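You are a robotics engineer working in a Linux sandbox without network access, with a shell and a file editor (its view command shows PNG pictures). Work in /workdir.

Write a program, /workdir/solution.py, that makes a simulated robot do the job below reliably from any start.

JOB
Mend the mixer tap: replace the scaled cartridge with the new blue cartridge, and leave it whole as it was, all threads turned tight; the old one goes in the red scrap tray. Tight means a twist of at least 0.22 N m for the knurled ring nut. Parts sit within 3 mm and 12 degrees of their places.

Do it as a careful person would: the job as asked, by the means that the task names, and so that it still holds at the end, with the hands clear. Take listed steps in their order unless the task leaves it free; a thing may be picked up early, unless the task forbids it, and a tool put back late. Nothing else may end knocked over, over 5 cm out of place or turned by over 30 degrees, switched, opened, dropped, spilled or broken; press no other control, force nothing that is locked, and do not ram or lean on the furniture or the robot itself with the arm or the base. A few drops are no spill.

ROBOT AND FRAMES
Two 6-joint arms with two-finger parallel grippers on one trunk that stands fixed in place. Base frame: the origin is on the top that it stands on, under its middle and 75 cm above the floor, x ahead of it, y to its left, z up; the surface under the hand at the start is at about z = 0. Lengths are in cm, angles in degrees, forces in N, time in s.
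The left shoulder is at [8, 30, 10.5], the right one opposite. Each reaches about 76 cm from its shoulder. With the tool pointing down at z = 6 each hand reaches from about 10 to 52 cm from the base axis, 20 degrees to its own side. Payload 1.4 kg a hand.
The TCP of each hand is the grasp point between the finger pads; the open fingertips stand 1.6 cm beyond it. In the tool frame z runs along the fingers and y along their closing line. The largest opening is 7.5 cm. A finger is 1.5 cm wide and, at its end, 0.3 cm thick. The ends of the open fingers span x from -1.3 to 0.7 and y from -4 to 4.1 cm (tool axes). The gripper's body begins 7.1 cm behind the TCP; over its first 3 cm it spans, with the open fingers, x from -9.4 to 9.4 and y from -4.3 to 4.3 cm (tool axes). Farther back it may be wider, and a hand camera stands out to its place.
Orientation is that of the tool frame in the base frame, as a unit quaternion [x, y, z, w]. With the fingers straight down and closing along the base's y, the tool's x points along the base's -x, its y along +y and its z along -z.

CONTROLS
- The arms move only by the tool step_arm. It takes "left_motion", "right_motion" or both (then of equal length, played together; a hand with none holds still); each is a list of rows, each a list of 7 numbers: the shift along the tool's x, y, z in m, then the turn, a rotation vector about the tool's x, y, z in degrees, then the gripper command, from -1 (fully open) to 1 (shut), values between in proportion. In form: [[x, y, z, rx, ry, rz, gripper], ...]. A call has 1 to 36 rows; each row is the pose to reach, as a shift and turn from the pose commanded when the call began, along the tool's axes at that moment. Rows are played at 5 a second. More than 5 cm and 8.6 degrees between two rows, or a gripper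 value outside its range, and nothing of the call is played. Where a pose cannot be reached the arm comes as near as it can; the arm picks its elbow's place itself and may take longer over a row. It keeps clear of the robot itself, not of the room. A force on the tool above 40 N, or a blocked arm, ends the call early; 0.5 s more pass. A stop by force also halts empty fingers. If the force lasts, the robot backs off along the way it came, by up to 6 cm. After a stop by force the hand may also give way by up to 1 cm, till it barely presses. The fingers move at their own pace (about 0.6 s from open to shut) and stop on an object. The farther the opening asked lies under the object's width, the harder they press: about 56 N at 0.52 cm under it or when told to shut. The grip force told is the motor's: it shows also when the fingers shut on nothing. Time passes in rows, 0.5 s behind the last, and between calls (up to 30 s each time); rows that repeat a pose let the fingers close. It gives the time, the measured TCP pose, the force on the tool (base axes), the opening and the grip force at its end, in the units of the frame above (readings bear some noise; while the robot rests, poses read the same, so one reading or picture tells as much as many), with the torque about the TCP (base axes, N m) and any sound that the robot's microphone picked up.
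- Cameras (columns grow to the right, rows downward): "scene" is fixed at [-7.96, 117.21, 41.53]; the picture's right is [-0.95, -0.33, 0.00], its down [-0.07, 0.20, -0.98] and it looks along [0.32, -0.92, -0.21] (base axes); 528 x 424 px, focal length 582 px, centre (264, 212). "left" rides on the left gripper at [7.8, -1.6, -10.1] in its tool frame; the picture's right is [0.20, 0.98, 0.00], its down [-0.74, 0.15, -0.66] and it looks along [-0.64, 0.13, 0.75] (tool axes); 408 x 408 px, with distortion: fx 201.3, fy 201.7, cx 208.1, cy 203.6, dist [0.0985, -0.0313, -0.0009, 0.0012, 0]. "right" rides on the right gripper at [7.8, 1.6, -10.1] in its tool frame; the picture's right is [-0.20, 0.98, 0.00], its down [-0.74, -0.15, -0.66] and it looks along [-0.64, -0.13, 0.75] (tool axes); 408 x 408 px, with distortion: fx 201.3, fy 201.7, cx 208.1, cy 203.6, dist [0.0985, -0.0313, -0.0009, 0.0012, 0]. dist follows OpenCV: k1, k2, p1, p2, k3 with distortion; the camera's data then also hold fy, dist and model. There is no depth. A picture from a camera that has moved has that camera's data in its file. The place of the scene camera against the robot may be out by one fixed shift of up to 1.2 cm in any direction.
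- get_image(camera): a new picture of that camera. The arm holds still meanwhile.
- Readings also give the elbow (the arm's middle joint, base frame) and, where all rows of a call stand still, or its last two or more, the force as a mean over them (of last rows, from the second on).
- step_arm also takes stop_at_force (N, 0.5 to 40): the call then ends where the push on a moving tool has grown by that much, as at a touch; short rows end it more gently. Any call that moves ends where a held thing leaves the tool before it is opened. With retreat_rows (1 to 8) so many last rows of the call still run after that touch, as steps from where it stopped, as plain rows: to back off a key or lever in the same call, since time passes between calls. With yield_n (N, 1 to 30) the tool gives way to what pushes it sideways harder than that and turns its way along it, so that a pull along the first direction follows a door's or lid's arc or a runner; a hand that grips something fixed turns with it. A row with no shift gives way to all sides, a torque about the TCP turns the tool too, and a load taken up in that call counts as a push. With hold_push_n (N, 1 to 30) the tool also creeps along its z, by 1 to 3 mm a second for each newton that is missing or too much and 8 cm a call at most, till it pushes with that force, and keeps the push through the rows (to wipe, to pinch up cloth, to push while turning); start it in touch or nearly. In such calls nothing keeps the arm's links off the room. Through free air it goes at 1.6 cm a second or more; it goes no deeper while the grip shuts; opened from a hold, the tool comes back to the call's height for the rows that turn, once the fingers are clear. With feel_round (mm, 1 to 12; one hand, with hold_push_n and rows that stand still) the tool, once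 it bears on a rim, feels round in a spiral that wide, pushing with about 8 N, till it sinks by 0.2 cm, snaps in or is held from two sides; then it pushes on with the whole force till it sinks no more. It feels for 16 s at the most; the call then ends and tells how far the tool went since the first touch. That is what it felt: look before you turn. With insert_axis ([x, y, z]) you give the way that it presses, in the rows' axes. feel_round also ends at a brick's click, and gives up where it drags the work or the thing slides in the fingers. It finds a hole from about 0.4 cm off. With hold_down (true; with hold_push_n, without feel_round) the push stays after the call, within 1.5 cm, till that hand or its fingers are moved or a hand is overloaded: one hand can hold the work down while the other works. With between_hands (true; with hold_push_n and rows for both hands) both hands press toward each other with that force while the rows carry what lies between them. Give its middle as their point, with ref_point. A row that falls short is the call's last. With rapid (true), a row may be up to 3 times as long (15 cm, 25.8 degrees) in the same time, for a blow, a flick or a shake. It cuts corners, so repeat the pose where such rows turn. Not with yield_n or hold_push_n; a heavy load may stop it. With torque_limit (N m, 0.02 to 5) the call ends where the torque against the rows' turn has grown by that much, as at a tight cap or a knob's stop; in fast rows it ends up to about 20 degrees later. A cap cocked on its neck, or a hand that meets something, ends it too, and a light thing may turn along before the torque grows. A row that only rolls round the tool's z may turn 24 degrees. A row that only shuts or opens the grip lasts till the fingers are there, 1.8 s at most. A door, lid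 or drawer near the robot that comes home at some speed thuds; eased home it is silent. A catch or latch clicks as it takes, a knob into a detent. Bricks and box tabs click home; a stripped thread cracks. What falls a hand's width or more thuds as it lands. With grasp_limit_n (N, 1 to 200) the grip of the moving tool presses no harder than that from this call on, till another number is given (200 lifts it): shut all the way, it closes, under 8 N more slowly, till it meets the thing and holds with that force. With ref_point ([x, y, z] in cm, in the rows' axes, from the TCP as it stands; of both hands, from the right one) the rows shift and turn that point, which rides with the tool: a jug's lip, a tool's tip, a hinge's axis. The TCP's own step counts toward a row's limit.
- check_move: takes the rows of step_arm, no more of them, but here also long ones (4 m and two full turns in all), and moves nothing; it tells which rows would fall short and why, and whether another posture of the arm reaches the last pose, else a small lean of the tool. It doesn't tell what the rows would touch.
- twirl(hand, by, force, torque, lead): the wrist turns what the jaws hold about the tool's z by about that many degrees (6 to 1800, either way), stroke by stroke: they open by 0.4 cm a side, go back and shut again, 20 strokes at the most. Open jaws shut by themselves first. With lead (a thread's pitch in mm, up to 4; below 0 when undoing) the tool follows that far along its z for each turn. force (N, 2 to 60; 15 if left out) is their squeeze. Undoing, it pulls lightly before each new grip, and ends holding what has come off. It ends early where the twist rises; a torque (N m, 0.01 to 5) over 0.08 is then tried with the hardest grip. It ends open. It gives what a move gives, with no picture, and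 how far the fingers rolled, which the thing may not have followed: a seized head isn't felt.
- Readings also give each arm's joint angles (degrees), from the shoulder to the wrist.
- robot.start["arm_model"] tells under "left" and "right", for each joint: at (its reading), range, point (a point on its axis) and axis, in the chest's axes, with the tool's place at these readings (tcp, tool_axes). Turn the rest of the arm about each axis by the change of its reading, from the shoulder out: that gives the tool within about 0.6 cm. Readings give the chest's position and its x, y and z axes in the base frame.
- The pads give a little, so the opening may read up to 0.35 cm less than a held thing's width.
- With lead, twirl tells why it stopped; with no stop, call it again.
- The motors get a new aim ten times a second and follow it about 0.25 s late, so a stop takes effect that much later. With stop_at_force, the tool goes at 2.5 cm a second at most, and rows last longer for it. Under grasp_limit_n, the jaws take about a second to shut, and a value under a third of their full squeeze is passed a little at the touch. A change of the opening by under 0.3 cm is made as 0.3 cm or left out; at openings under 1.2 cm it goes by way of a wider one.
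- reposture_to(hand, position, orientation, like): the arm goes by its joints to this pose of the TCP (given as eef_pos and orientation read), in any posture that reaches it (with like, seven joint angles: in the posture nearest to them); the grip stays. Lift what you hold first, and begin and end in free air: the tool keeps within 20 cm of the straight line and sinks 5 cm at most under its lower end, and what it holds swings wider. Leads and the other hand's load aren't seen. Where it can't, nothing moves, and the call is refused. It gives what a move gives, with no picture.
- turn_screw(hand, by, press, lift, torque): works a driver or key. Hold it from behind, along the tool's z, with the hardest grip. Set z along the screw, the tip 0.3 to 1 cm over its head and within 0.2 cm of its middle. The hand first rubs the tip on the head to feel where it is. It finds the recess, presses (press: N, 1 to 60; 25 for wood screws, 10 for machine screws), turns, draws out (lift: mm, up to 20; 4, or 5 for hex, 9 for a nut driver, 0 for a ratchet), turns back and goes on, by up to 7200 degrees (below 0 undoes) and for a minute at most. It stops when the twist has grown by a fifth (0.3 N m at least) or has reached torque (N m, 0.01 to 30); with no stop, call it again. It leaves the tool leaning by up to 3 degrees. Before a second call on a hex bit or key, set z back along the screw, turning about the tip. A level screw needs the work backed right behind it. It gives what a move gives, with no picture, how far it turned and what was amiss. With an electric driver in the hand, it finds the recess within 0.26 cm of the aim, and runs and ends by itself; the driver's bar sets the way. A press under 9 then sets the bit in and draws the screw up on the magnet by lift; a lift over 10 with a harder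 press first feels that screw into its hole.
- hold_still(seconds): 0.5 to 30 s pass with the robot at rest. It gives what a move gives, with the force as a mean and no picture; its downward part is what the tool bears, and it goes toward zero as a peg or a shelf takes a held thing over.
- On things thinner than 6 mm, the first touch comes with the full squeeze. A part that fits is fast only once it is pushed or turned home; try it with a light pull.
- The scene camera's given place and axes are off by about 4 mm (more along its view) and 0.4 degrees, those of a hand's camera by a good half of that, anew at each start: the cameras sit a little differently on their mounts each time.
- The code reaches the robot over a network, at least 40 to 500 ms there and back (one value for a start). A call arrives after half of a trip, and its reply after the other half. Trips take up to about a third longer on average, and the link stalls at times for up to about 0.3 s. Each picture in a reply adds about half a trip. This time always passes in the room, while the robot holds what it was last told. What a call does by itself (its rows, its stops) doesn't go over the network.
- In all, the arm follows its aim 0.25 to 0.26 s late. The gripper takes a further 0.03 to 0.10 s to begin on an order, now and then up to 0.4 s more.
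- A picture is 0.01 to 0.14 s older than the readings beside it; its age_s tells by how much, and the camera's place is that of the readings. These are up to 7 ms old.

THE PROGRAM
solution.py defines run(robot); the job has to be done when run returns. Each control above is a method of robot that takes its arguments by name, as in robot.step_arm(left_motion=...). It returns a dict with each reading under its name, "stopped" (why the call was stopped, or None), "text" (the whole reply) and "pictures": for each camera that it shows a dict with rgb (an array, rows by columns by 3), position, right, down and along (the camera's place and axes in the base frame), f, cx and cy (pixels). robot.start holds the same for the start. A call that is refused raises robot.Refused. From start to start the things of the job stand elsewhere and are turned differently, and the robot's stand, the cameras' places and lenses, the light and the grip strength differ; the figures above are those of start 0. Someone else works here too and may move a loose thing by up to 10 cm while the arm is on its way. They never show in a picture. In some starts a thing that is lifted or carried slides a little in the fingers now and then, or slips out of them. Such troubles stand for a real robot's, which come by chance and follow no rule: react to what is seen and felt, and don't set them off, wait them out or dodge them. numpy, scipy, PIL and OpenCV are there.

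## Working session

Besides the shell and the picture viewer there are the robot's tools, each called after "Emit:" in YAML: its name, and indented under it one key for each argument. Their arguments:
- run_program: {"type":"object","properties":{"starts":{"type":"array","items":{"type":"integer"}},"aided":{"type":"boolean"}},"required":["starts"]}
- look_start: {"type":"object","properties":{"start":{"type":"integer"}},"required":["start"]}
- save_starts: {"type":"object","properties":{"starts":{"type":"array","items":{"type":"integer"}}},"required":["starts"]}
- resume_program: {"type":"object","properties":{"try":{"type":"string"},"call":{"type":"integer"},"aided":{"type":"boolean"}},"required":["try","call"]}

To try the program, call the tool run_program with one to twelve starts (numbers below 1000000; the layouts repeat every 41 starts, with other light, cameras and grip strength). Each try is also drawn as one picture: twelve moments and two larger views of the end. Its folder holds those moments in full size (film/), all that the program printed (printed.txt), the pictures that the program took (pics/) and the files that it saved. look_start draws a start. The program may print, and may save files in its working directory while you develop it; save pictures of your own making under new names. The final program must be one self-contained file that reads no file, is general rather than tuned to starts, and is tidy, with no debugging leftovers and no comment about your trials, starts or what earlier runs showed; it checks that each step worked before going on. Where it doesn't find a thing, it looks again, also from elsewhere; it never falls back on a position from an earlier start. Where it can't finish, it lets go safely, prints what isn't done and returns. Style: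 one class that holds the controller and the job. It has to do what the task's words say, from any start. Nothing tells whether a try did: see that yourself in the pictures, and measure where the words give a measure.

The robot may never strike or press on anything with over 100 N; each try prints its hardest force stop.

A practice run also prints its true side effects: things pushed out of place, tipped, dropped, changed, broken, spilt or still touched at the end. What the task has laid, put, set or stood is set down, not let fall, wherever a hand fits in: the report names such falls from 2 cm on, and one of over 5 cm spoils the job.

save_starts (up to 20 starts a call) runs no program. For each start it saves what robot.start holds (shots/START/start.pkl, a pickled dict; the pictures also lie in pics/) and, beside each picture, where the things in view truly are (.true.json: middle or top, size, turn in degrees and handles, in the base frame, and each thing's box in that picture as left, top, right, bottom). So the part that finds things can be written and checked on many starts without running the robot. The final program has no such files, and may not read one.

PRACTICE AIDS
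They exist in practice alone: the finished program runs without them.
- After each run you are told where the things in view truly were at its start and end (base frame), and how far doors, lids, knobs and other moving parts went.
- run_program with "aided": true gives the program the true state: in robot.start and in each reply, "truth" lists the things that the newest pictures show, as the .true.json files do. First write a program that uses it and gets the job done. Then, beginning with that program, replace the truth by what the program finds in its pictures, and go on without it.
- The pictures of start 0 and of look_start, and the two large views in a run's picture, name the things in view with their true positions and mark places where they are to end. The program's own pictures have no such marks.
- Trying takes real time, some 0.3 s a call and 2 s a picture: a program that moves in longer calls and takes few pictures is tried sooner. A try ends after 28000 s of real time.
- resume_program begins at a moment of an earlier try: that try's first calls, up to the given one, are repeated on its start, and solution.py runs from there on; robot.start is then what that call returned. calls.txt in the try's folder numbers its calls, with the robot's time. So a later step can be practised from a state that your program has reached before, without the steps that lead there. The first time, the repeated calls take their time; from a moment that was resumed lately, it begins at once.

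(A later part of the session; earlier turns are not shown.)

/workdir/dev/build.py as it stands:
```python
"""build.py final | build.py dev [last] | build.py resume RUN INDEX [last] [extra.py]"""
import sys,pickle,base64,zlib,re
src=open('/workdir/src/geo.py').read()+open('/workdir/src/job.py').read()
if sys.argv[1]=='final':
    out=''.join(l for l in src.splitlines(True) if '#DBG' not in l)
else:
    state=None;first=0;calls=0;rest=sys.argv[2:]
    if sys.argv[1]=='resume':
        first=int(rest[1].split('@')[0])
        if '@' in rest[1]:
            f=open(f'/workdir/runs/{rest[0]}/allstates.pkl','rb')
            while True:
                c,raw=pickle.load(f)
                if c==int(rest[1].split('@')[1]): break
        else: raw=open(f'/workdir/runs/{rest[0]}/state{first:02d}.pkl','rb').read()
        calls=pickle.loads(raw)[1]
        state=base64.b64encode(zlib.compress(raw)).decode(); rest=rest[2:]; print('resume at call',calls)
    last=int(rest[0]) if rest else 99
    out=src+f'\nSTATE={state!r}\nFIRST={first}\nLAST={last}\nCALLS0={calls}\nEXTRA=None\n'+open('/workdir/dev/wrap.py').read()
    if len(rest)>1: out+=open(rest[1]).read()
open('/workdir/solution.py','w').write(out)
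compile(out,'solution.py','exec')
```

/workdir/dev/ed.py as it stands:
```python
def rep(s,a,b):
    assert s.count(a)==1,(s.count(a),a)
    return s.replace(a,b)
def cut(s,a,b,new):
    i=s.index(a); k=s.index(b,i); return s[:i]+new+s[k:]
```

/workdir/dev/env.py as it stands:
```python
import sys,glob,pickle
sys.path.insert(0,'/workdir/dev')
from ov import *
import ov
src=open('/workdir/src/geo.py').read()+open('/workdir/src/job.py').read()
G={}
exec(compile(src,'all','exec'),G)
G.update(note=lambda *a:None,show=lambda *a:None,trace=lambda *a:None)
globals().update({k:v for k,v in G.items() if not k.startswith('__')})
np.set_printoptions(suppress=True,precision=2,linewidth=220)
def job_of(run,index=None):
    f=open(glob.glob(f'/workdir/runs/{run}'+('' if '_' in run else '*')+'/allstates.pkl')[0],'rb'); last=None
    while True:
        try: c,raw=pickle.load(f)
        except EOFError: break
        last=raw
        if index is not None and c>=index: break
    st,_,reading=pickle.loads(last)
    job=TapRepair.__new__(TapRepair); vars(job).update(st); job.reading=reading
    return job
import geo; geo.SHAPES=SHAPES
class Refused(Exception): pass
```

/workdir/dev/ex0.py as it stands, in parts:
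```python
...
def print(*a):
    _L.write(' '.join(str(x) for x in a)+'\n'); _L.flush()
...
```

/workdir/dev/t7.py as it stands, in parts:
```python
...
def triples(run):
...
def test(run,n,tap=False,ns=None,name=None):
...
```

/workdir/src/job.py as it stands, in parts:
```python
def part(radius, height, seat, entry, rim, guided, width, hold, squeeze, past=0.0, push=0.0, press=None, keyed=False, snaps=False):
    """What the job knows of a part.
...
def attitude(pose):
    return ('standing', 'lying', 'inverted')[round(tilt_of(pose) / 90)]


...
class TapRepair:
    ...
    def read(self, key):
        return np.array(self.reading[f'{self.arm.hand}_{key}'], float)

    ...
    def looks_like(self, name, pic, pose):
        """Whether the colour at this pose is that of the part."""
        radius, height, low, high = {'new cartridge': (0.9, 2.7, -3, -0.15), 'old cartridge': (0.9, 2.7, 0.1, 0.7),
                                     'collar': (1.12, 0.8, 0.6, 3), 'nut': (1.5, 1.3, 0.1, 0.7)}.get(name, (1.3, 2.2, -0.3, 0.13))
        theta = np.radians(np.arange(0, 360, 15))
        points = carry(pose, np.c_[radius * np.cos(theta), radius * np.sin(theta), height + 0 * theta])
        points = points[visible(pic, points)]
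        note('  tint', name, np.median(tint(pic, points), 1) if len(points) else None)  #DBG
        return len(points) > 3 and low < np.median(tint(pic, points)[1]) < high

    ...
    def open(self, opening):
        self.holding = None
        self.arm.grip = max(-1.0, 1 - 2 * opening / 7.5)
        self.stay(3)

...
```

```bash
cd /workdir/dev && cat > /tmp/t2.py <<'EOF'
import sys; sys.path.insert(0,'/workdir/dev')
from t7 import *
for run,lo in (('025_start57',55),('025_start83',30)):
    ts=[n for n in triples(run) if n>=lo]
    print(run,ts)
    for n in ts[:7]: test(run,n)
EOF
OMP_NUM_THREADS=1 timeout 570 python3 /tmp/t2.py
```

```text
025_start57 [56, 76, 79, 82, 85, 88, 91, 94, 97, 100, 104, 121, 124, 127, 130, 133, 136, 139, 142]
57 56 lever TRUE t113 -> t110 | best 68 v3 t110 other 22 t157 37s
57 76 lever false -> None | best -19 v0 t15  9s
57 79 lever TRUE t90 -> None | best 79 v1 t87 other 45 t175 11s
57 82 lever false -> None | best -42 v1 t89 other -96 t0 7s
57 85 lever false -> None | best -20 v1 t91 other -59 t0 8s
57 88 lever false -> None | best -25 v1 t89 other -74 t179 7s
57 91 lever false -> None | best -51 v0 t94 other -82 t0 7s
025_start83 [39, 56, 59, 62, 65, 68, 72, 89, 92, 95, 98]
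83 39 lever TRUE t90 -> t88 | best 48 v3 t88 other 10 t3 24s
83 56 lever false -> None | best -27 v0 t16  6s
83 59 lever false -> None | best -1 v0 t89 other -48 t180 21s
83 62 lever false -> None | best 15 v0 t90 other 5 t1 13s
83 65 lever false -> None | best 8 v0 t89 other -25 t179 4s
83 68 lever false -> None | best 34 v0 t90 other -25 t1 4s
83 72 lever TRUE t90 -> t89 | best 46 v3 t89 other 12 t5 28s
```

```bash
cd /workdir && cat > /tmp/e2.py <<'EOF'
import sys; sys.path.insert(0,'/workdir/dev')
from ed import *
s=open('/workdir/src/job.py').read()
s=rep(s,"""        \"\"\"Whether the colour at this pose is that of the part.\"\"\"
        radius, height, low, high = {'new cartridge': (0.9, 2.7, -3, -0.15), 'old cartridge': (0.9, 2.7, 0.1, 0.7),
                                     'collar': (1.12, 0.8, 0.6, 3), 'nut': (1.5, 1.3, 0.1, 0.7)}.get(name, (1.3, 2.2, -0.3, 0.13))
""","""        \"\"\"Whether the colour at this pose is that of the part. Chrome that lies on its side mirrors the ground.\"\"\"
        chrome = 1.3, 2.2, -0.3, 0.35 if attitude(pose) == 'lying' else 0.13
        radius, height, low, high = {'new cartridge': (0.9, 2.7, -3, -0.15), 'old cartridge': (0.9, 2.7, 0.1, 0.7),
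                                     'collar': (1.12, 0.8, 0.6, 3), 'nut': (1.5, 1.3, 0.1, 0.7)}.get(name, chrome)
""")
open('/workdir/src/job.py','w').write(s)
EOF
python3 /tmp/e2.py && cd dev && cat > /tmp/t2.py <<'EOF'
import sys; sys.path.insert(0,'/workdir/dev')
from t7 import *
for n in (79,): test('025_start57',n)
for n in (62,65,68,89,92,95): test('025_start83',n)
EOF
OMP_NUM_THREADS=1 timeout 570 python3 /tmp/t2.py
```

```text
57 79 lever TRUE t90 -> t87 | best 79 v3 t87 other 45 t175 11s
83 62 lever false -> None | best 15 v0 t90 other 5 t1 21s
83 65 lever false -> None | best 8 v0 t89 other -25 t179 8s
83 68 lever false -> None | best 34 v0 t90 other -25 t1 8s
83 89 lever false -> None | best -31 v0 t1  7s
83 92 lever false -> None | best -1 v1 t89 other -56 t179 33s
83 95 lever false -> None | best 6 v0 t90 other -25 t0 7s
```

```bash
cd /workdir && python3 dev/build.py dev && du -sh runs && df -h /workdir | tail -1
```

```text
5.3G	runs
/dev/vda        252G  6.7G   75G   9% /
```

Emit:
run_program:
  starts: [90,91,92,93,94,95,96,97,98,99,100,101]
  aided: true

```text
start 90: the program ran to its end; ended at 1151 s after 663 calls; force stops 0; side effects: none; picture: runs/026_start90/film.png
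truly, at the start (base frame, cm): mixer tap middle [23.4, 3.0, 4.9], turned -145.0 degrees; blue cartridge middle [38.2, 27.6, 4.5], turned -89.0 degrees; dome cover middle [24.3, 1.6, 9.6], turned -145.0 degrees; mixer lever middle [22.7, 3.9, 13.2], turned -145.0 degrees; red scrap tray top [33.8, -23.5, 0.4], turned -124.0 degrees; spare parts board middle [31.3, 33.5, 0.6], turned -89.0 degrees; red scrap tray middle [33.8, -23.5, 1.1], turned -124.0 degrees; mixer tap leaflet middle [57.1, 7.7, 13.3], turned -91.0 degrees
truly, at the end (base frame, cm): mixer tap middle [23.4, 2.9, 4.9], turned -145.0 degrees; dome cover middle [24.3, 1.6, 9.6], turned -146.0 degrees; mixer lever middle [22.7, 3.8, 13.2], turned -145.0 degrees; scaled cartridge middle [34.7, -23.7, 3.8], turned 177.0 degrees; red scrap tray top [33.8, -23.5, 0.4], turned -124.0 degrees; spare parts board middle [31.3, 33.5, 0.6], turned -89.0 degrees; red scrap tray middle [33.8, -23.5, 1.1], turned -124.0 degrees
The tap is mended, and the old cartridge is in the tray.

start 91: the program ran to its end; ended at 1028 s after 632 calls; force stops 0; side effects: none; picture: runs/026_start91/film.png
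truly, at the start (base frame, cm): mixer tap middle [20.7, 6.3, 4.9], turned -121.0 degrees; blue cartridge middle [39.4, 29.0, 4.5], turned -87.0 degrees; dome cover middle [22.2, 5.5, 9.6], turned -121.0 degrees; mixer lever middle [19.8, 6.9, 13.2], turned -121.0 degrees; red scrap tray top [29.3, -22.5, 0.4], turned -98.0 degrees; spare parts board middle [32.3, 34.6, 0.6], turned -87.0 degrees; red scrap tray middle [29.3, -22.5, 1.1], turned -98.0 degrees; mixer tap leaflet middle [58.0, 10.7, 13.3], turned -92.0 degrees
truly, at the end (base frame, cm): mixer tap middle [20.8, 6.3, 4.9], turned -121.0 degrees; dome cover middle [22.2, 5.5, 9.6], turned -122.0 degrees; mixer lever middle [19.8, 6.9, 13.2], turned -120.0 degrees; scaled cartridge middle [28.7, -23.2, 3.8], turned -171.0 degrees; red scrap tray top [29.3, -22.5, 0.4], turned -98.0 degrees; red scrap tray middle [29.3, -22.5, 1.1], turned -98.0 degrees; spare parts board middle [32.3, 34.6, 0.6], turned -87.0 degrees
The tap is mended, and the old cartridge is in the tray.

start 92: the program ran to its end; ended at 970 s after 587 calls; force stops 0; side effects: none; picture: runs/026_start92/film.png
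truly, at the start (base frame, cm): mixer tap middle [30.0, 13.4, 4.9], turned -152.0 degrees; blue cartridge middle [39.3, 35.9, 4.5], turned -95.0 degrees; dome cover middle [30.8, 11.9, 9.6], turned -152.0 degrees; mixer lever middle [29.5, 14.4, 13.2], turned -152.0 degrees; spare parts board middle [33.0, 42.5, 0.6], turned -95.0 degrees; mixer tap leaflet middle [57.5, 17.5, 13.3], turned -90.0 degrees; red scrap tray middle [27.2, -11.0, 1.1], turned -100.0 degrees
truly, at the end (base frame, cm): mixer tap middle [30.0, 13.4, 4.9], turned -152.0 degrees; dome cover middle [30.8, 11.9, 9.6], turned -152.0 degrees; mixer lever middle [29.5, 14.4, 13.2], turned -152.0 degrees; scaled cartridge middle [26.5, -9.2, 3.8], turned -174.0 degrees; red scrap tray top [27.2, -11.0, 0.4], turned -100.0 degrees; spare parts board middle [33.0, 42.5, 0.6], turned -95.0 degrees; red scrap tray middle [27.2, -11.0, 1.1], turned -100.0 degrees; mixer tap leaflet middle [57.5, 17.5, 13.3], turned -90.0 degrees
The tap is mended, and the old cartridge is in the tray.

start 93: the program ran to its end; ended at 1142 s after 614 calls; force stops 0; side effects: none; picture: runs/026_start93/film.png
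truly, at the start (base frame, cm): mixer tap middle [34.1, 18.5, 4.9], turned -62.0 degrees; blue cartridge middle [35.4, 37.7, 4.5], turned -87.0 degrees; red collar ring middle [35.6, 19.3, 11.2], turned -62.0 degrees; dome cover middle [35.6, 19.3, 9.6], turned -62.0 degrees; mixer lever middle [33.1, 18.0, 13.2], turned -62.0 degrees; red scrap tray top [28.2, -10.2, 0.4], turned -60.0 degrees; spare parts board middle [28.2, 43.3, 0.6], turned -87.0 degrees; mixer tap leaflet middle [58.1, 15.4, 13.3], turned -88.0 degrees; red scrap tray middle [28.2, -10.2, 1.1], turned -60.0 degrees
truly, at the end (base frame, cm): mixer tap middle [34.1, 18.5, 4.9], turned -62.0 degrees; red collar ring middle [35.6, 19.3, 11.2], turned -63.0 degrees; dome cover middle [35.6, 19.3, 9.6], turned -62.0 degrees; mixer lever middle [33.1, 17.9, 13.2], turned -61.0 degrees; scaled cartridge middle [27.7, -8.1, 3.8], turned 180.0 degrees; red scrap tray top [28.2, -10.2, 0.4], turned -60.0 degrees; spare parts board middle [28.2, 43.3, 0.6], turned -87.0 degrees; red scrap tray middle [28.2, -10.2, 1.1], turned -60.0 degrees; mixer tap leaflet middle [58.1, 15.4, 13.3], turned -88.0 degrees
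The tap is mended, and the old cartridge is in the tray.

start 94: the program ran to its end; ended at 1107 s after 768 calls; force stops 0; side effects: none; picture: runs/026_start94/film.png
truly, at the start (base frame, cm): mixer tap middle [29.3, 16.1, 4.9], turned -92.0 degrees; blue cartridge middle [38.8, 38.6, 4.5], turned -92.0 degrees; dome cover middle [31.0, 16.0, 9.6], turned -92.0 degrees; mixer lever middle [28.2, 16.1, 13.2], turned -92.0 degrees; red scrap tray top [26.8, -7.8, 0.4], turned -66.0 degrees; spare parts board middle [32.2, 44.8, 0.6], turned -92.0 degrees; mixer tap leaflet middle [54.3, 7.8, 13.3], turned -86.0 degrees; red scrap tray middle [26.8, -7.8, 1.1], turned -66.0 degrees
truly, at the end (base frame, cm): mixer tap middle [29.3, 16.1, 4.9], turned -92.0 degrees; dome cover middle [31.0, 16.1, 9.6], turned -106.0 degrees; mixer lever middle [28.2, 16.1, 13.2], turned -91.0 degrees; scaled cartridge middle [25.7, -5.6, 3.8], turned -125.0 degrees; red scrap tray top [26.8, -7.8, 0.4], turned -66.0 degrees; spare parts board middle [32.3, 44.8, 0.6], turned -92.0 degrees; red scrap tray middle [26.8, -7.8, 1.1], turned -66.0 degrees
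The tap is mended, and the old cartridge is in the tray.

start 95: the program ran to its end; ended at 961 s after 597 calls; force stops 0; side effects: none; picture: runs/026_start95/film.png
truly, at the start (base frame, cm): mixer tap middle [27.7, 9.4, 4.9], turned -54.0 degrees; blue cartridge middle [39.6, 32.7, 4.5], turned -89.0 degrees; dome cover middle [29.0, 10.4, 9.6], turned -54.0 degrees; mixer lever middle [26.8, 8.7, 13.2], turned -54.0 degrees; red scrap tray top [35.9, -16.9, 0.4], turned -120.0 degrees; spare parts board middle [32.7, 38.6, 0.6], turned -89.0 degrees; red scrap tray middle [35.9, -16.9, 1.1], turned -120.0 degrees; mixer tap leaflet middle [58.2, 10.0, 13.3], turned -91.0 degrees
truly, at the end (base frame, cm): mixer tap middle [27.7, 9.4, 4.9], turned -54.0 degrees; dome cover middle [29.0, 10.4, 9.6], turned -54.0 degrees; mixer lever middle [26.8, 8.8, 13.2], turned -54.0 degrees; scaled cartridge middle [35.7, -17.5, 3.8], turned -88.0 degrees; red scrap tray top [35.9, -16.9, 0.4], turned -120.0 degrees; spare parts board middle [32.7, 38.5, 0.6], turned -89.0 degrees; red scrap tray middle [35.9, -16.9, 1.1], turned -120.0 degrees
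The tap is mended, and the old cartridge is in the tray.

start 96: the program ran to its end; ended at 1017 s after 628 calls; force stops 0; side effects: none; picture: runs/026_start96/film.png
truly, at the start (base frame, cm): mixer tap middle [21.3, -0.6, 4.9], turned -103.0 degrees; blue cartridge middle [37.0, 19.5, 4.5], turned -92.0 degrees; red collar ring middle [23.0, -1.0, 11.2], turned -103.0 degrees; dome cover middle [23.0, -1.0, 9.6], turned -103.0 degrees; mixer lever middle [20.3, -0.3, 13.2], turned -103.0 degrees; red scrap tray top [33.8, -27.9, 0.4], turned -99.0 degrees; red scrap tray middle [33.8, -27.9, 1.1], turned -99.0 degrees; spare parts board middle [30.4, 25.7, 0.6], turned -92.0 degrees; mixer tap leaflet middle [56.8, -15.7, 13.3], turned -93.0 degrees
truly, at the end (base frame, cm): mixer tap middle [21.4, -0.6, 4.9], turned -103.0 degrees; red collar ring middle [23.0, -0.9, 11.2], turned -105.0 degrees; dome cover middle [23.0, -1.0, 9.6], turned -103.0 degrees; mixer lever middle [20.3, -0.4, 13.2], turned -103.0 degrees; scaled cartridge middle [33.5, -28.1, 3.8], turned -156.0 degrees; red scrap tray top [33.8, -27.9, 0.4], turned -99.0 degrees; red scrap tray middle [33.8, -27.9, 1.1], turned -99.0 degrees; spare parts board middle [30.4, 25.7, 0.6], turned -92.0 degrees; mixer tap leaflet middle [56.8, -15.7, 13.3], turned -93.0 degrees
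The tap is mended, and the old cartridge is in the tray.

start 97: the program ran to its end; ended at 1199 s after 744 calls; force stops 0; side effects: none; picture: runs/026_start97/film.png
truly, at the start (base frame, cm): mixer tap middle [20.9, -0.9, 4.9], turned -84.0 degrees; blue cartridge middle [38.1, 17.2, 4.5], turned -89.0 degrees; dome cover middle [22.6, -0.7, 9.6], turned -84.0 degrees; mixer lever middle [19.8, -1.0, 13.2], turned -84.0 degrees; spare parts board middle [31.2, 23.1, 0.6], turned -89.0 degrees; red scrap tray middle [28.5, -26.2, 1.1], turned -109.0 degrees; mixer tap leaflet middle [57.4, -2.9, 13.3], turned -85.0 degrees
truly, at the end (base frame, cm): mixer tap middle [20.9, -0.9, 4.9], turned -84.0 degrees; dome cover middle [22.6, -0.7, 9.6], turned -84.0 degrees; mixer lever middle [19.8, -1.1, 13.2], turned -83.0 degrees; scaled cartridge middle [28.4, -26.3, 3.8], turned -125.0 degrees; red scrap tray top [28.5, -26.2, 0.4], turned -109.0 degrees; red scrap tray middle [28.5, -26.2, 1.1], turned -109.0 degrees; spare parts board middle [31.2, 23.1, 0.6], turned -89.0 degrees
The tap is mended, and the old cartridge is in the tray.

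start 98: the program ran to its end; ended at 1144 s after 650 calls; force stops 0; side effects: none; picture: runs/026_start98/film.png
truly, at the start (base frame, cm): mixer tap middle [20.3, -3.7, 4.9], turned -72.0 degrees; blue cartridge middle [36.2, 15.4, 4.5], turned -100.0 degrees; dome cover middle [21.9, -3.2, 9.6], turned -72.0 degrees; mixer lever middle [19.2, -4.1, 13.2], turned -72.0 degrees; red scrap tray top [26.6, -26.4, 0.4], turned -94.0 degrees; spare parts board middle [30.5, 22.5, 0.6], turned -100.0 degrees; red scrap tray middle [26.6, -26.4, 1.1], turned -94.0 degrees; mixer tap leaflet middle [57.2, -3.5, 13.3], turned -87.0 degrees
truly, at the end (base frame, cm): mixer tap middle [20.3, -3.7, 4.9], turned -72.0 degrees; dome cover middle [21.9, -3.2, 9.6], turned -55.0 degrees; mixer lever middle [19.2, -4.1, 13.2], turned -72.0 degrees; scaled cartridge middle [26.4, -26.8, 3.8], turned -125.0 degrees; red scrap tray top [26.6, -26.4, 0.4], turned -94.0 degrees; red scrap tray middle [26.6, -26.4, 1.1], turned -94.0 degrees; spare parts board middle [30.5, 22.5, 0.6], turned -100.0 degrees; mixer tap leaflet middle [57.2, -3.5, 13.3], turned -87.0 degrees
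The tap is mended, and the old cartridge is in the tray.

start 99: the program ran to its end; ended at 1153 s after 649 calls; force stops 0; side effects: none; picture: runs/026_start99/film.png
truly, at the start (base frame, cm): mixer tap middle [23.8, 5.8, 4.9], turned -61.0 degrees; blue cartridge middle [35.8, 28.7, 4.5], turned -90.0 degrees; red collar ring middle [25.3, 6.7, 11.2], turned -61.0 degrees; dome cover middle [25.3, 6.7, 9.6], turned -61.0 degrees; mixer lever middle [22.8, 5.3, 13.2], turned -61.0 degrees; spare parts board middle [28.9, 34.6, 0.6], turned -90.0 degrees; mixer tap leaflet middle [54.9, 19.5, 13.3], turned -93.0 degrees; red scrap tray middle [27.8, -21.7, 1.1], turned -80.0 degrees
truly, at the end (base frame, cm): mixer tap middle [23.8, 5.8, 4.9], turned -61.0 degrees; dome cover middle [25.3, 6.7, 9.6], turned -61.0 degrees; mixer lever middle [22.8, 5.3, 13.2], turned -61.0 degrees; scaled cartridge middle [27.1, -22.5, 3.8], turned -94.0 degrees; red scrap tray top [27.8, -21.7, 0.4], turned -80.0 degrees; spare parts board middle [28.9, 34.6, 0.6], turned -90.0 degrees; red scrap tray middle [27.8, -21.7, 1.1], turned -80.0 degrees; mixer tap leaflet middle [54.9, 19.5, 13.3], turned -93.0 degrees
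The tap is mended, and the old cartridge is in the tray.

start 100: the program ran to its end; ended at 956 s after 623 calls; force stops 0; side effects: none; picture: runs/026_start100/film.png
truly, at the start (base frame, cm): mixer tap middle [28.2, 5.5, 4.9], turned -65.0 degrees; blue cartridge middle [36.3, 23.9, 4.5], turned -93.0 degrees; red collar ring middle [29.7, 6.3, 11.2], turned -65.0 degrees; dome cover middle [29.7, 6.3, 9.6], turned -65.0 degrees; mixer lever middle [27.2, 5.1, 13.2], turned -65.0 degrees; red scrap tray top [37.8, -16.8, 0.4], turned -75.0 degrees; spare parts board middle [29.8, 30.3, 0.6], turned -93.0 degrees; red scrap tray middle [37.8, -16.8, 1.1], turned -75.0 degrees; mixer tap leaflet middle [58.3, 16.3, 13.3], turned -94.0 degrees
truly, at the end (base frame, cm): mixer tap middle [28.2, 5.5, 4.9], turned -65.0 degrees; red collar ring middle [29.8, 6.3, 11.2], turned -63.0 degrees; dome cover middle [29.7, 6.3, 9.6], turned -95.0 degrees; mixer lever middle [27.2, 5.1, 13.2], turned -65.0 degrees; scaled cartridge middle [37.6, -17.3, 3.8], turned -104.0 degrees; red scrap tray top [37.8, -16.8, 0.4], turned -75.0 degrees; spare parts board middle [29.8, 30.2, 0.6], turned -93.0 degrees; red scrap tray middle [37.8, -16.8, 1.1], turned -75.0 degrees
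The tap is mended, and the old cartridge is in the tray.

start 101: the program ran to its end; ended at 993 s after 715 calls; force stops 0; side effects: none; picture: runs/026_start101/film.png
truly, at the start (base frame, cm): mixer tap middle [26.3, 12.7, 4.9], turned -98.0 degrees; blue cartridge middle [38.3, 33.3, 4.5], turned -79.0 degrees; dome cover middle [28.0, 12.5, 9.6], turned -98.0 degrees; mixer lever middle [25.2, 12.9, 13.2], turned -98.0 degrees; red scrap tray top [27.2, -15.7, 0.4], turned -95.0 degrees; spare parts board middle [30.4, 37.9, 0.6], turned -79.0 degrees; red scrap tray middle [27.2, -15.7, 1.1], turned -95.0 degrees; mixer tap leaflet middle [52.1, 0.2, 13.3], turned -99.0 degrees
truly, at the end (base frame, cm): mixer tap middle [26.3, 12.7, 4.9], turned -98.0 degrees; dome cover middle [28.0, 12.5, 9.6], turned -103.0 degrees; mixer lever middle [25.2, 12.8, 13.2], turned -98.0 degrees; scaled cartridge middle [26.8, -13.8, 3.8], turned -123.0 degrees; red scrap tray top [27.2, -15.7, 0.4], turned -95.0 degrees; spare parts board middle [30.4, 37.8, 0.6], turned -79.0 degrees; red scrap tray middle [27.2, -15.7, 1.1], turned -95.0 degrees; mixer tap leaflet middle [52.1, 0.2, 13.3], turned -99.0 degrees
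The tap is mended, and the old cartridge is in the tray.
```

```bash
cd /workdir && for r in runs/026_start*; do n=$(basename $r); echo "== $n"; grep -E 'TROUBLE|^stroke|^landed|^seat gap (new|dome|collar|lever)' $r/log.txt | sed 's/\[[^]]*\]//' | awk '{printf "%s; ", $0} END{print ""}' | cut -c1-900; done; ls runs/026_start100 | grep -v fit
```

```text
== 026_start100
landed new cartridge -0.17 ; seat gap new cartridge  0.87; landed nut 0.57 ; stroke 0 0.01; stroke 1 0.00; stroke 2 0.01; stroke 3 0.01; stroke 4 0.00; stroke 5 0.00; stroke 6 0.87; landed dome -0.11 ; seat gap dome  0.83; landed collar -0.35 ; seat gap collar  0.97; landed lever 0.01 ; seat gap lever  0.89; 
== 026_start101
landed new cartridge -0.15 ; seat gap new cartridge  0.92; landed nut 0.86 ; landed nut 0.47 ; stroke 0 0.00; stroke 1 0.00; stroke 2 0.00; stroke 3 0.01; stroke 4 0.00; stroke 5 0.00; stroke 6 0.57; landed dome 1.43 ; landed dome 1.17 ; landed dome 1.13 ; landed dome 1.53 ; landed dome 1.41 ; landed dome 1.39 ; landed dome 1.37 ; landed dome 1.32 ; landed dome -0.10 ; seat gap dome  0.88; landed collar 0.06 ; seat gap collar  0.99; landed lever -0.07 ; seat gap lever  0.89; 
== 026_start90
landed new cartridge 2.87 ; landed new cartridge -0.18 ; seat gap new cartridge  0.87; landed nut 0.83 ; stroke 0 0.00; stroke 1 0.00; stroke 2 0.00; stroke 3 0.01; stroke 4 0.00; stroke 5 0.01; stroke 6 0.00; stroke 7 0.63; landed dome -0.09 ; seat gap dome  0.86; landed collar 0.00 ; seat gap collar  0.90; landed lever -0.08 ; seat gap lever  0.83; 
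== 026_start91
landed new cartridge -0.13 ; seat gap new cartridge  0.84; TROUBLE the nut has moved ; landed nut 0.42 ; stroke 0 0.00; stroke 1 0.02; stroke 2 0.01; stroke 3 0.01; stroke 4 0.02; stroke 5 0.00; stroke 6 0.52; landed dome -0.10 ; seat gap dome  0.96; landed collar -0.17 ; seat gap collar  0.89; landed lever -0.04 ; seat gap lever  0.88; 
== 026_start92
landed new cartridge -0.19 ; seat gap new cartridge  0.90; landed nut 0.56 ; stroke 0 0.01; stroke 1 0.00; stroke 2 0.00; stroke 3 0.00; stroke 4 0.01; stroke 5 0.01; stroke 6 0.69; landed dome 1.51 ; landed dome -0.18 ; seat gap dome  0.93; landed collar 0.05 ; seat gap collar  0.94; landed lever -0.09 ; seat gap lever  0.87; 
== 026_start93
landed new cartridge -0.18 ; seat gap new cartridge  0.79; landed nut 0.19 ; stroke 0 0.01; stroke 1 0.02; stroke 2 0.00; stroke 3 0.01; stroke 4 0.02; stroke 5 0.01; stroke 6 0.51; landed dome -0.09 ; seat gap dome  0.90; landed collar -0.02 ; seat gap collar  0.86; landed lever -0.07 ; seat gap lever  0.91; 
== 026_start94
landed new cartridge -0.21 ; seat gap new cartridge  0.80; landed nut 0.51 ; stroke 0 0.00; stroke 1 0.00; stroke 2 0.01; stroke 3 0.02; stroke 4 0.02; stroke 5 0.01; stroke 6 0.54; landed dome 1.47 ; landed dome 1.52 ; landed dome 1.38 ; landed dome 1.68 ; landed dome 1.45 ; landed dome 1.54 ; landed dome 1.57 ; landed dome 1.47 ; landed dome 1.47 ; landed dome 1.54 ; landed dome 1.58 ; landed dome 1.54 ; TROUBLE the dome does not go on ; landed dome 1.49 ; landed dome 1.50 ; landed dome 1.54 ; landed dome -0.00 ; seat gap dome  0.88; landed collar -0.00 ; seat gap collar  0.81; landed lever -0.12 ; seat gap lever  0.78; 
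== 026_start95
landed new cartridge -0.06 ; seat gap new cartridge  0.79; landed nut 0.56 ; stroke 0 0.03; stroke 1 0.02; stroke 2 0.00; stroke 3 0.00; stroke 4 0.01; stroke 5 0.00; stroke 6 0.63; landed dome -0.01 ; seat gap dome  0.81; landed collar 0.00 ; seat gap collar  0.94; landed lever -0.14 ; seat gap lever  0.77; 
== 026_start96
landed new cartridge -0.13 ; seat gap new cartridge  0.78; landed nut 0.42 ; stroke 0 0.00; stroke 1 0.00; stroke 2 0.00; stroke 3 0.00; stroke 4 0.00; stroke 5 0.00; stroke 6 0.52; landed dome -0.07 ; seat gap dome  0.76; landed collar -0.13 ; seat gap collar  0.78; landed lever -0.09 ; seat gap lever  0.88; 
== 026_start97
landed new cartridge -0.28 ; seat gap new cartridge  0.78; landed nut 0.48 ; stroke 0 0.00; stroke 1 0.01; stroke 2 0.01; stroke 3 0.00; stroke 4 0.00; stroke 5 0.02; stroke 6 0.01; stroke 7 0.86; landed dome 0.01 ; seat gap dome  0.93; landed collar 0.46 ; TROUBLE the collar does not sit right in the fingers ; landed collar -0.10 ; seat gap collar  0.83; landed lever 0.97 ; landed lever 1.27 ; landed lever 1.23 ; landed lever 1.10 ; landed lever -0.19 ; seat gap lever  0.86; 
== 026_start98
landed new cartridge -0.08 ; seat gap new cartridge  0.92; landed nut 0.60 ; stroke 0 0.00; stroke 1 0.01; stroke 2 0.00; stroke 3 0.02; stroke 4 0.01; stroke 5 0.00; stroke 6 0.64; landed dome 1.48 ; landed dome 1.31 ; landed dome 0.11 ; seat gap dome  0.76; landed collar 0.02 ; seat gap collar  0.85; landed lever 0.03 ; seat gap lever  0.85; 
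== 026_start99
TROUBLE the lever has moved ; landed new cartridge -0.21 ; seat gap new cartridge  0.88; landed nut 0.49 ; stroke 0 0.01; stroke 1 0.00; stroke 2 0.00; stroke 3 0.00; stroke 4 0.00; stroke 5 0.02; stroke 6 0.87; landed dome -0.17 ; seat gap dome  0.84; landed collar -0.04 ; seat gap collar  0.98; TROUBLE the lever has moved ; landed lever 0.02 ; seat gap lever  0.91; 
allstates.pkl
calls.txt
film
film.png
log.txt
pics
printed.txt
solution.py
state00.pkl
state01.pkl
state02.pkl
state03.pkl
state04.pkl
state05.pkl
state06.pkl
state07.pkl
state08.pkl
state09.pkl
state10.pkl
state11.pkl
state12.pkl
```

View /workdir/runs/026_start100/film.png

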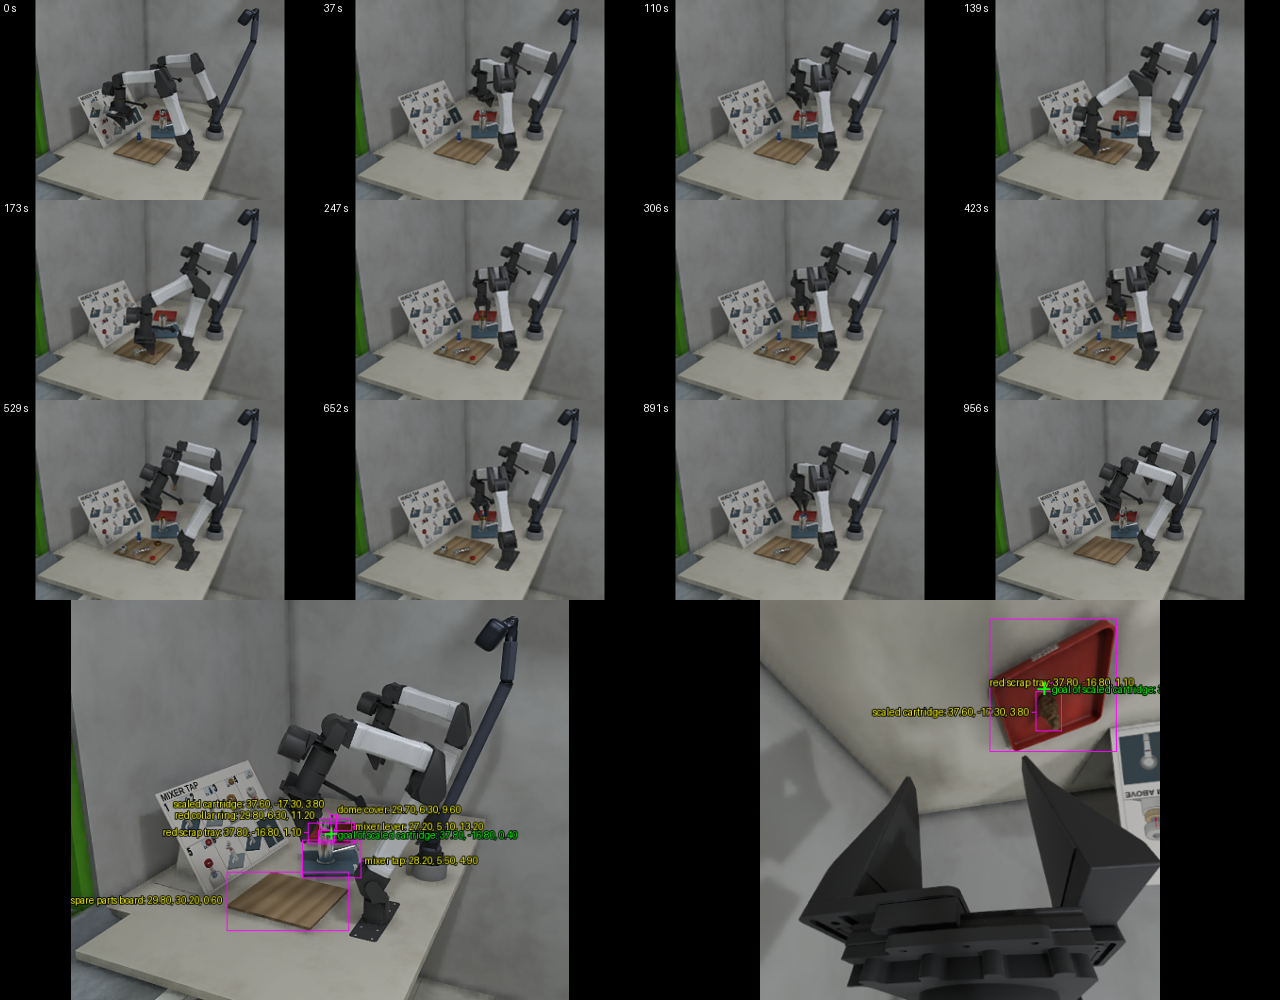

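```bash
cd /workdir && for s in 94 101; do echo "=== $s"; awk '/===== 9 /,/===== 10 /' runs/026_start$s/log.txt | grep -E 'truth|^held|^aim|^landed|GRASP|TROUBLE|^track plate' | cut -c1-170 | head -100; done
```

```text
=== 94
GRASP dome [-0.05 -0.09  1.85  0.    0.   60.  ]
      truth dome.cove [26.6, 45.7, 3.7] y-22 t1; parts.boar [32.3, 44.8, 0.6] y-92 t0
held dome [-0.03 -0.02 -0.06 -0.03  0.23  0.07] support 0.79 87
      truth dome.cove [31.1, 15.8, 16.5] y-92 t3
held dome [ 0.03 -0.   -0.06 -0.14 -0.99  0.  ] support 0.85 88
track plate [-0.11  0.03  0.04 -0.14  0.05  0.18] support 0.82 270
      truth dome.cove [30.9, 16.1, 12.8] y-92 t1
held dome [-0.03  0.01  0.06 -0.02  0.65 -0.03] support 0.77 87
track plate [ 0.04  0.08  0.07 -0.2  -0.1   0.07] support 0.89 209
aim [ 0.   -0.19 -0.14 -0.6   0.29  0.11]
landed dome 1.47 [0. 0. 0.]
      truth dome.cove [31.2, 16.1, 13.0] y-92 t2
held dome [ 0.05  0.01 -0.09 -0.1  -1.37 -0.08] support 0.77 88
track plate [ 0.08 -0.08  0.08 -0.09 -0.05 -0.27] support 0.84 221
aim [-0.03  0.19  0.07  1.54 -0.81  0.16]
landed dome 1.52 [-0.06  0.05  0.  ]
      truth dome.cove [31.0, 16.1, 12.7] y-94 t4
held dome [ 0.01  0.01  0.   -0.04 -2.11 -0.08] support 0.84 88
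track plate [-0.07  0.04  0.12 -0.21  0.05  0.03] support 0.88 211
aim [-0.01 -0.01 -0.2   1.89 -1.11 -0.15]
landed dome 1.38 [ 0.01 -0.11  0.  ]
      truth dome.cove [31.2, 16.0, 12.9] y-94 t4
held dome [ 0.01 -0.   -0.01 -0.07 -1.64 -0.07] support 0.81 86
track plate [-0.09  0.    0.06 -0.25 -0.03  0.27] support 0.84 218
aim [ 0.06  0.16 -0.01  1.75 -0.61  0.  ]
landed dome 1.68 [0.08 0.11 0.  ]
      truth dome.cove [31.2, 16.1, 12.8] y-94 t1
held dome [ 0.01 -0.   -0.01 -0.08  0.29 -0.06] support 0.78 87
track plate [ 0.08 -0.02  0.14 -0.29 -0.1  -0.12] support 0.87 214
aim [-0.06  0.13 -0.1   0.14  0.24  0.24]
landed dome 1.45 [-0.16 -0.03  0.  ]
      truth dome.cove [31.1, 16.1, 13.0] y-95 t2
held dome [ 0.    0.   -0.   -0.09 -0.26 -0.1 ] support 0.78 86
track plate [-0.02  0.06  0.09 -0.32 -0.07  0.01] support 0.90 211
aim [-0.05  0.01  0.1   0.59 -0.28 -0.15]
landed dome 1.54 [ 0.15 -0.1   0.  ]
      truth dome.cove [31.1, 15.9, 12.9] y-94 t1
held dome [-0.01  0.    0.   -0.07  0.09 -0.08] support 0.77 86
track plate [-0.1   0.07  0.11 -0.29 -0.06  0.11] support 0.86 210
aim [ 0.1   0.05 -0.04  0.03  0.17  0.34]
landed dome 1.57 [-0.05  0.19  0.  ]
      truth dome.cove [31.2, 16.2, 12.9] y-95 t2
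held dome [ 0.02 -0.   -0.04  0.05 -0.2   0.06] support 0.75 87
track plate [ 0.18 -0.03  0.14 -0.29 -0.04 -0.28] support 0.88 212
aim [-0.21  0.12  0.    0.5  -0.4  -0.03]
landed dome 1.47 [-0.1  -0.19  0.  ]
      truth dome.cove [31.1, 15.9, 12.9] y-96 t4
held dome [-0.02  0.   -0.01 -0.11 -1.15 -0.14] support 0.79 86
track plate [-0.09  0.09  0.13 -0.31 -0.08  0.13] support 0.88 216
aim [ 0.13  0.07 -0.03  1.51 -0.63  0.14]
landed dome 1.47 [0.21 0.08 0.  ]
      truth dome.cove [31.1, 15.9, 12.9] y-97 t1
held dome [-0.01 -0.03 -0.07 -0.09  0.52 -0.01] support 0.67 87
track plate [-0.1   0.09  0.1  -0.26 -0.1   0.15] support 0.81 211
aim [ 0.15  0.04  0.08  0.73 -0.25 -0.05]
landed dome 1.54 [-0.22  0.09  0.  ]
      truth dome.cove [31.2, 16.1, 12.8] y-97 t0
held dome [-0.    0.02 -0.01  0.02  0.83 -0.07] support 0.78 86
track plate [ 0.11 -0.01  0.13 -0.27  0.02 -0.27] support 0.84 209
aim [-0.12  0.1  -0.07 -0.69  0.31  0.16]
landed dome 1.58 [ 0.11 -0.23  0.  ]
      truth dome.cove [30.9, 16.0, 13.0] y-98 t1
held dome [ 0.    0.   -0.   -0.    0.04 -0.01] support 0.79 86
track plate [-0.11  0.16  0.11 -0.27 -0.03  0.23] support 0.87 209
aim [ 0.1  -0.11  0.08  0.45  0.02  0.07]
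landed dome 1.54 [0.08 0.25 0.  ]
TROUBLE the dome does not go on ['refit', 'put_on']
      truth dome.cove [29.6, 44.1, 19.0] y-36 t12
      truth dome.cove [31.0, 37.7, 4.9] y-48 t1
held dome [-0.03 -0.    0.01  0.09  0.14  0.11] support 0.85 86
      truth dome.cove [30.9, 37.6, 2.2] y-48 t0
GRASP dome [-0.05 -0.09  1.85  0.    0.   60.  ]
      truth dome.cove [31.7, 38.2, 3.2] y-48 t2
held dome [ 0.11 -0.01 -0.11 -0.31  0.27 -2.58] support 0.91 86
      truth dome.cove [31.0, 15.8, 16.6] y-102 t3
held dome [ 0.02 -0.   -0.04 -0.32 -0.48 -1.85] support 0.82 87
track plate [-0.02  0.12  0.03 -0.09 -0.03 -0.  ] support 0.83 270
      truth dome.cove [30.9, 16.1, 12.9] y-104 t0
held dome [ 0.   -0.    0.01 -0.03  0.25 -0.37] support 0.77 87
track plate [ 0.06  0.07  0.05 -0.26 -0.17  0.  ] support 0.86 207
aim [-0.02 -0.14 -0.04 -0.13  0.26  0.73]
landed dome 1.49 [0. 0. 0.]
      truth dome.cove [31.1, 16.1, 13.0] y-105 t0
held dome [ 0.02  0.   -0.01 -0.14  0.49 -0.6 ] support 0.80 87
track plate [ 0.01 -0.05  0.11 -0.17 -0.04 -0.05] support 0.86 211
aim [-0.01  0.11  0.04  0.03  0.04  0.41]
landed dome 1.50 [-0.06  0.05  0.  ]
      truth dome.cove [31.1, 16.1, 13.0] y-106 t1
held dome [ 0.    0.   -0.   -0.02 -0.01 -0.09] support 0.77 86
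track plate [ 0.1   0.    0.07 -0.19 -0.07 -0.2 ] support 0.88 208
aim [-0.06  0.06  0.05  0.32 -0.09 -0.03]
landed dome 1.54 [ 0.01 -0.11  0.  ]
      truth dome.cove [31.0, 15.9, 12.9] y-106 t1
held dome [-0.01 -0.    0.01 -0.01 -0.1   0.03] support 0.76 67
track plate [-0.1   0.06  0.06 -0.17 -0.13  0.18] support 0.86 209
aim [ 0.14  0.   -0.01  0.51 -0.11 -0.03]
landed dome -0.00 [0.08 0.11 0.  ]
      truth dome.cove [31.0, 16.1, 9.6] y-106 t0
track plate [-0.05  0.    0.07 -0.02 -0.26  0.03] support 0.75 344
=== 101
GRASP dome [-0.05 -0.09  1.85  0.    0.   60.  ]
      truth dome.cove [25.4, 29.7, 4.0] y-61 t0
held dome [-0.05  0.01 -0.04 -0.12  0.76  0.01] support 0.91 89
      truth dome.cove [27.8, 12.1, 17.0] y-99 t5
held dome [ 0.02  0.   -0.03 -0.22 -0.03  0.04] support 0.88 89
track plate [-0.11  0.03  0.03  0.01  0.06  0.2 ] support 0.92 283
      truth dome.cove [28.0, 12.5, 13.0] y-98 t1
held dome [-0.    0.01  0.01 -0.19  0.22  0.04] support 0.89 89
track plate [ 0.09 -0.05  0.06 -0.05  0.01 -0.14] support 0.94 217
aim [-0.06  0.02  0.04 -0.14  0.16  0.58]
landed dome 1.43 [0. 0. 0.]
      truth dome.cove [28.1, 12.4, 12.9] y-99 t2
held dome [-0.02  0.01  0.    0.27 -0.68 -0.03] support 0.91 88
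track plate [-0.03 -0.01  0.05 -0.06  0.07  0.1 ] support 0.93 220
aim [ 0.07  0.11 -0.05  0.42 -0.63 -0.02]
landed dome 1.17 [-0.06  0.05  0.  ]
      truth dome.cove [28.1, 12.4, 13.0] y-102 t7
held dome [-0.07  0.03  0.01  0.07 -0.41  0.04] support 0.74 88
track plate [ 0.09 -0.05  0.09 -0.03  0.11 -0.24] support 0.95 223
aim [ 0.03  0.18 -0.12  0.59 -0.53  0.27]
landed dome 1.13 [ 0.01 -0.11  0.  ]
      truth dome.cove [27.9, 12.5, 13.1] y-103 t8
held dome [ 0.02 -0.03 -0.18 -0.29 -6.94  0.09] support 0.87 86
track plate [ 0.02  0.    0.05 -0.11  0.06 -0.06] support 0.93 232
aim [ 0.04  0.09  0.14  6.49 -2.95  0.28]
landed dome 1.53 [0.08 0.11 0.  ]
      truth dome.cove [28.1, 12.3, 12.8] y-104 t1
held dome [ 0.01 -0.01 -0.03  0.    1.88 -0.02] support 0.90 87
track plate [-0.12 -0.04  0.16 -0.2   0.04  0.27] support 0.94 217
aim [ 0.18  0.18 -0.15  0.88 -0.46 -0.33]
      truth dome.cove [28.0, 12.5, 13.1] y-104 t2
held dome [ 0.   -0.    0.01  0.07  0.61  0.06] support 0.93 87
track plate [ 0.06  0.09  0.12 -0.11 -0.06  0.02] support 0.92 214
aim [-0.03 -0.02  0.13  0.81 -0.49 -0.21]
landed dome 1.41 [-0.16 -0.03  0.  ]
      truth dome.cove [28.1, 12.5, 12.9] y-103 t3
held dome [-0.01  0.01  0.02  0.17 -0.02  0.14] support 0.86 87
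track plate [ 0.05 -0.08  0.15 -0.17  0.08 -0.34] support 0.92 219
aim [-0.06  0.12 -0.1   0.97 -0.83  0.26]
landed dome 1.39 [ 0.15 -0.1   0.  ]
      truth dome.cove [28.0, 12.4, 13.0] y-103 t2
held dome [-0.01 -0.    0.01  0.24  0.06  0.21] support 0.88 86
track plate [-0.09  0.09  0.12 -0.21  0.04  0.25] support 0.95 217
aim [ 0.09  0.08  0.01  1.05 -0.32 -0.16]
landed dome 1.37 [-0.05  0.19  0.  ]
      truth dome.cove [28.1, 12.5, 12.9] y-103 t2
held dome [ 0.01  0.01 -0.03  0.14  0.4   0.11] support 0.90 87
track plate [ 0.08 -0.01  0.16 -0.12  0.12 -0.27] support 0.93 213
aim [-0.04  0.1  -0.11  0.27 -0.62 -0.  ]
landed dome 1.32 [-0.1  -0.19  0.  ]
      truth dome.cove [28.0, 12.4, 13.1] y-103 t2
held dome [-0.   -0.    0.    0.16  0.1   0.13] support 0.83 87
track plate [-0.08  0.09  0.11 -0.21  0.13  0.2 ] support 0.93 217
aim [0.11 0.07 0.1  0.32 0.04 0.09]
landed dome -0.10 [0.21 0.08 0.  ]
      truth dome.cove [28.0, 12.5, 9.6] y-103 t0
track plate [ 0.2   0.09  0.08  0.08 -0.03 -0.06] support 0.74 336
```

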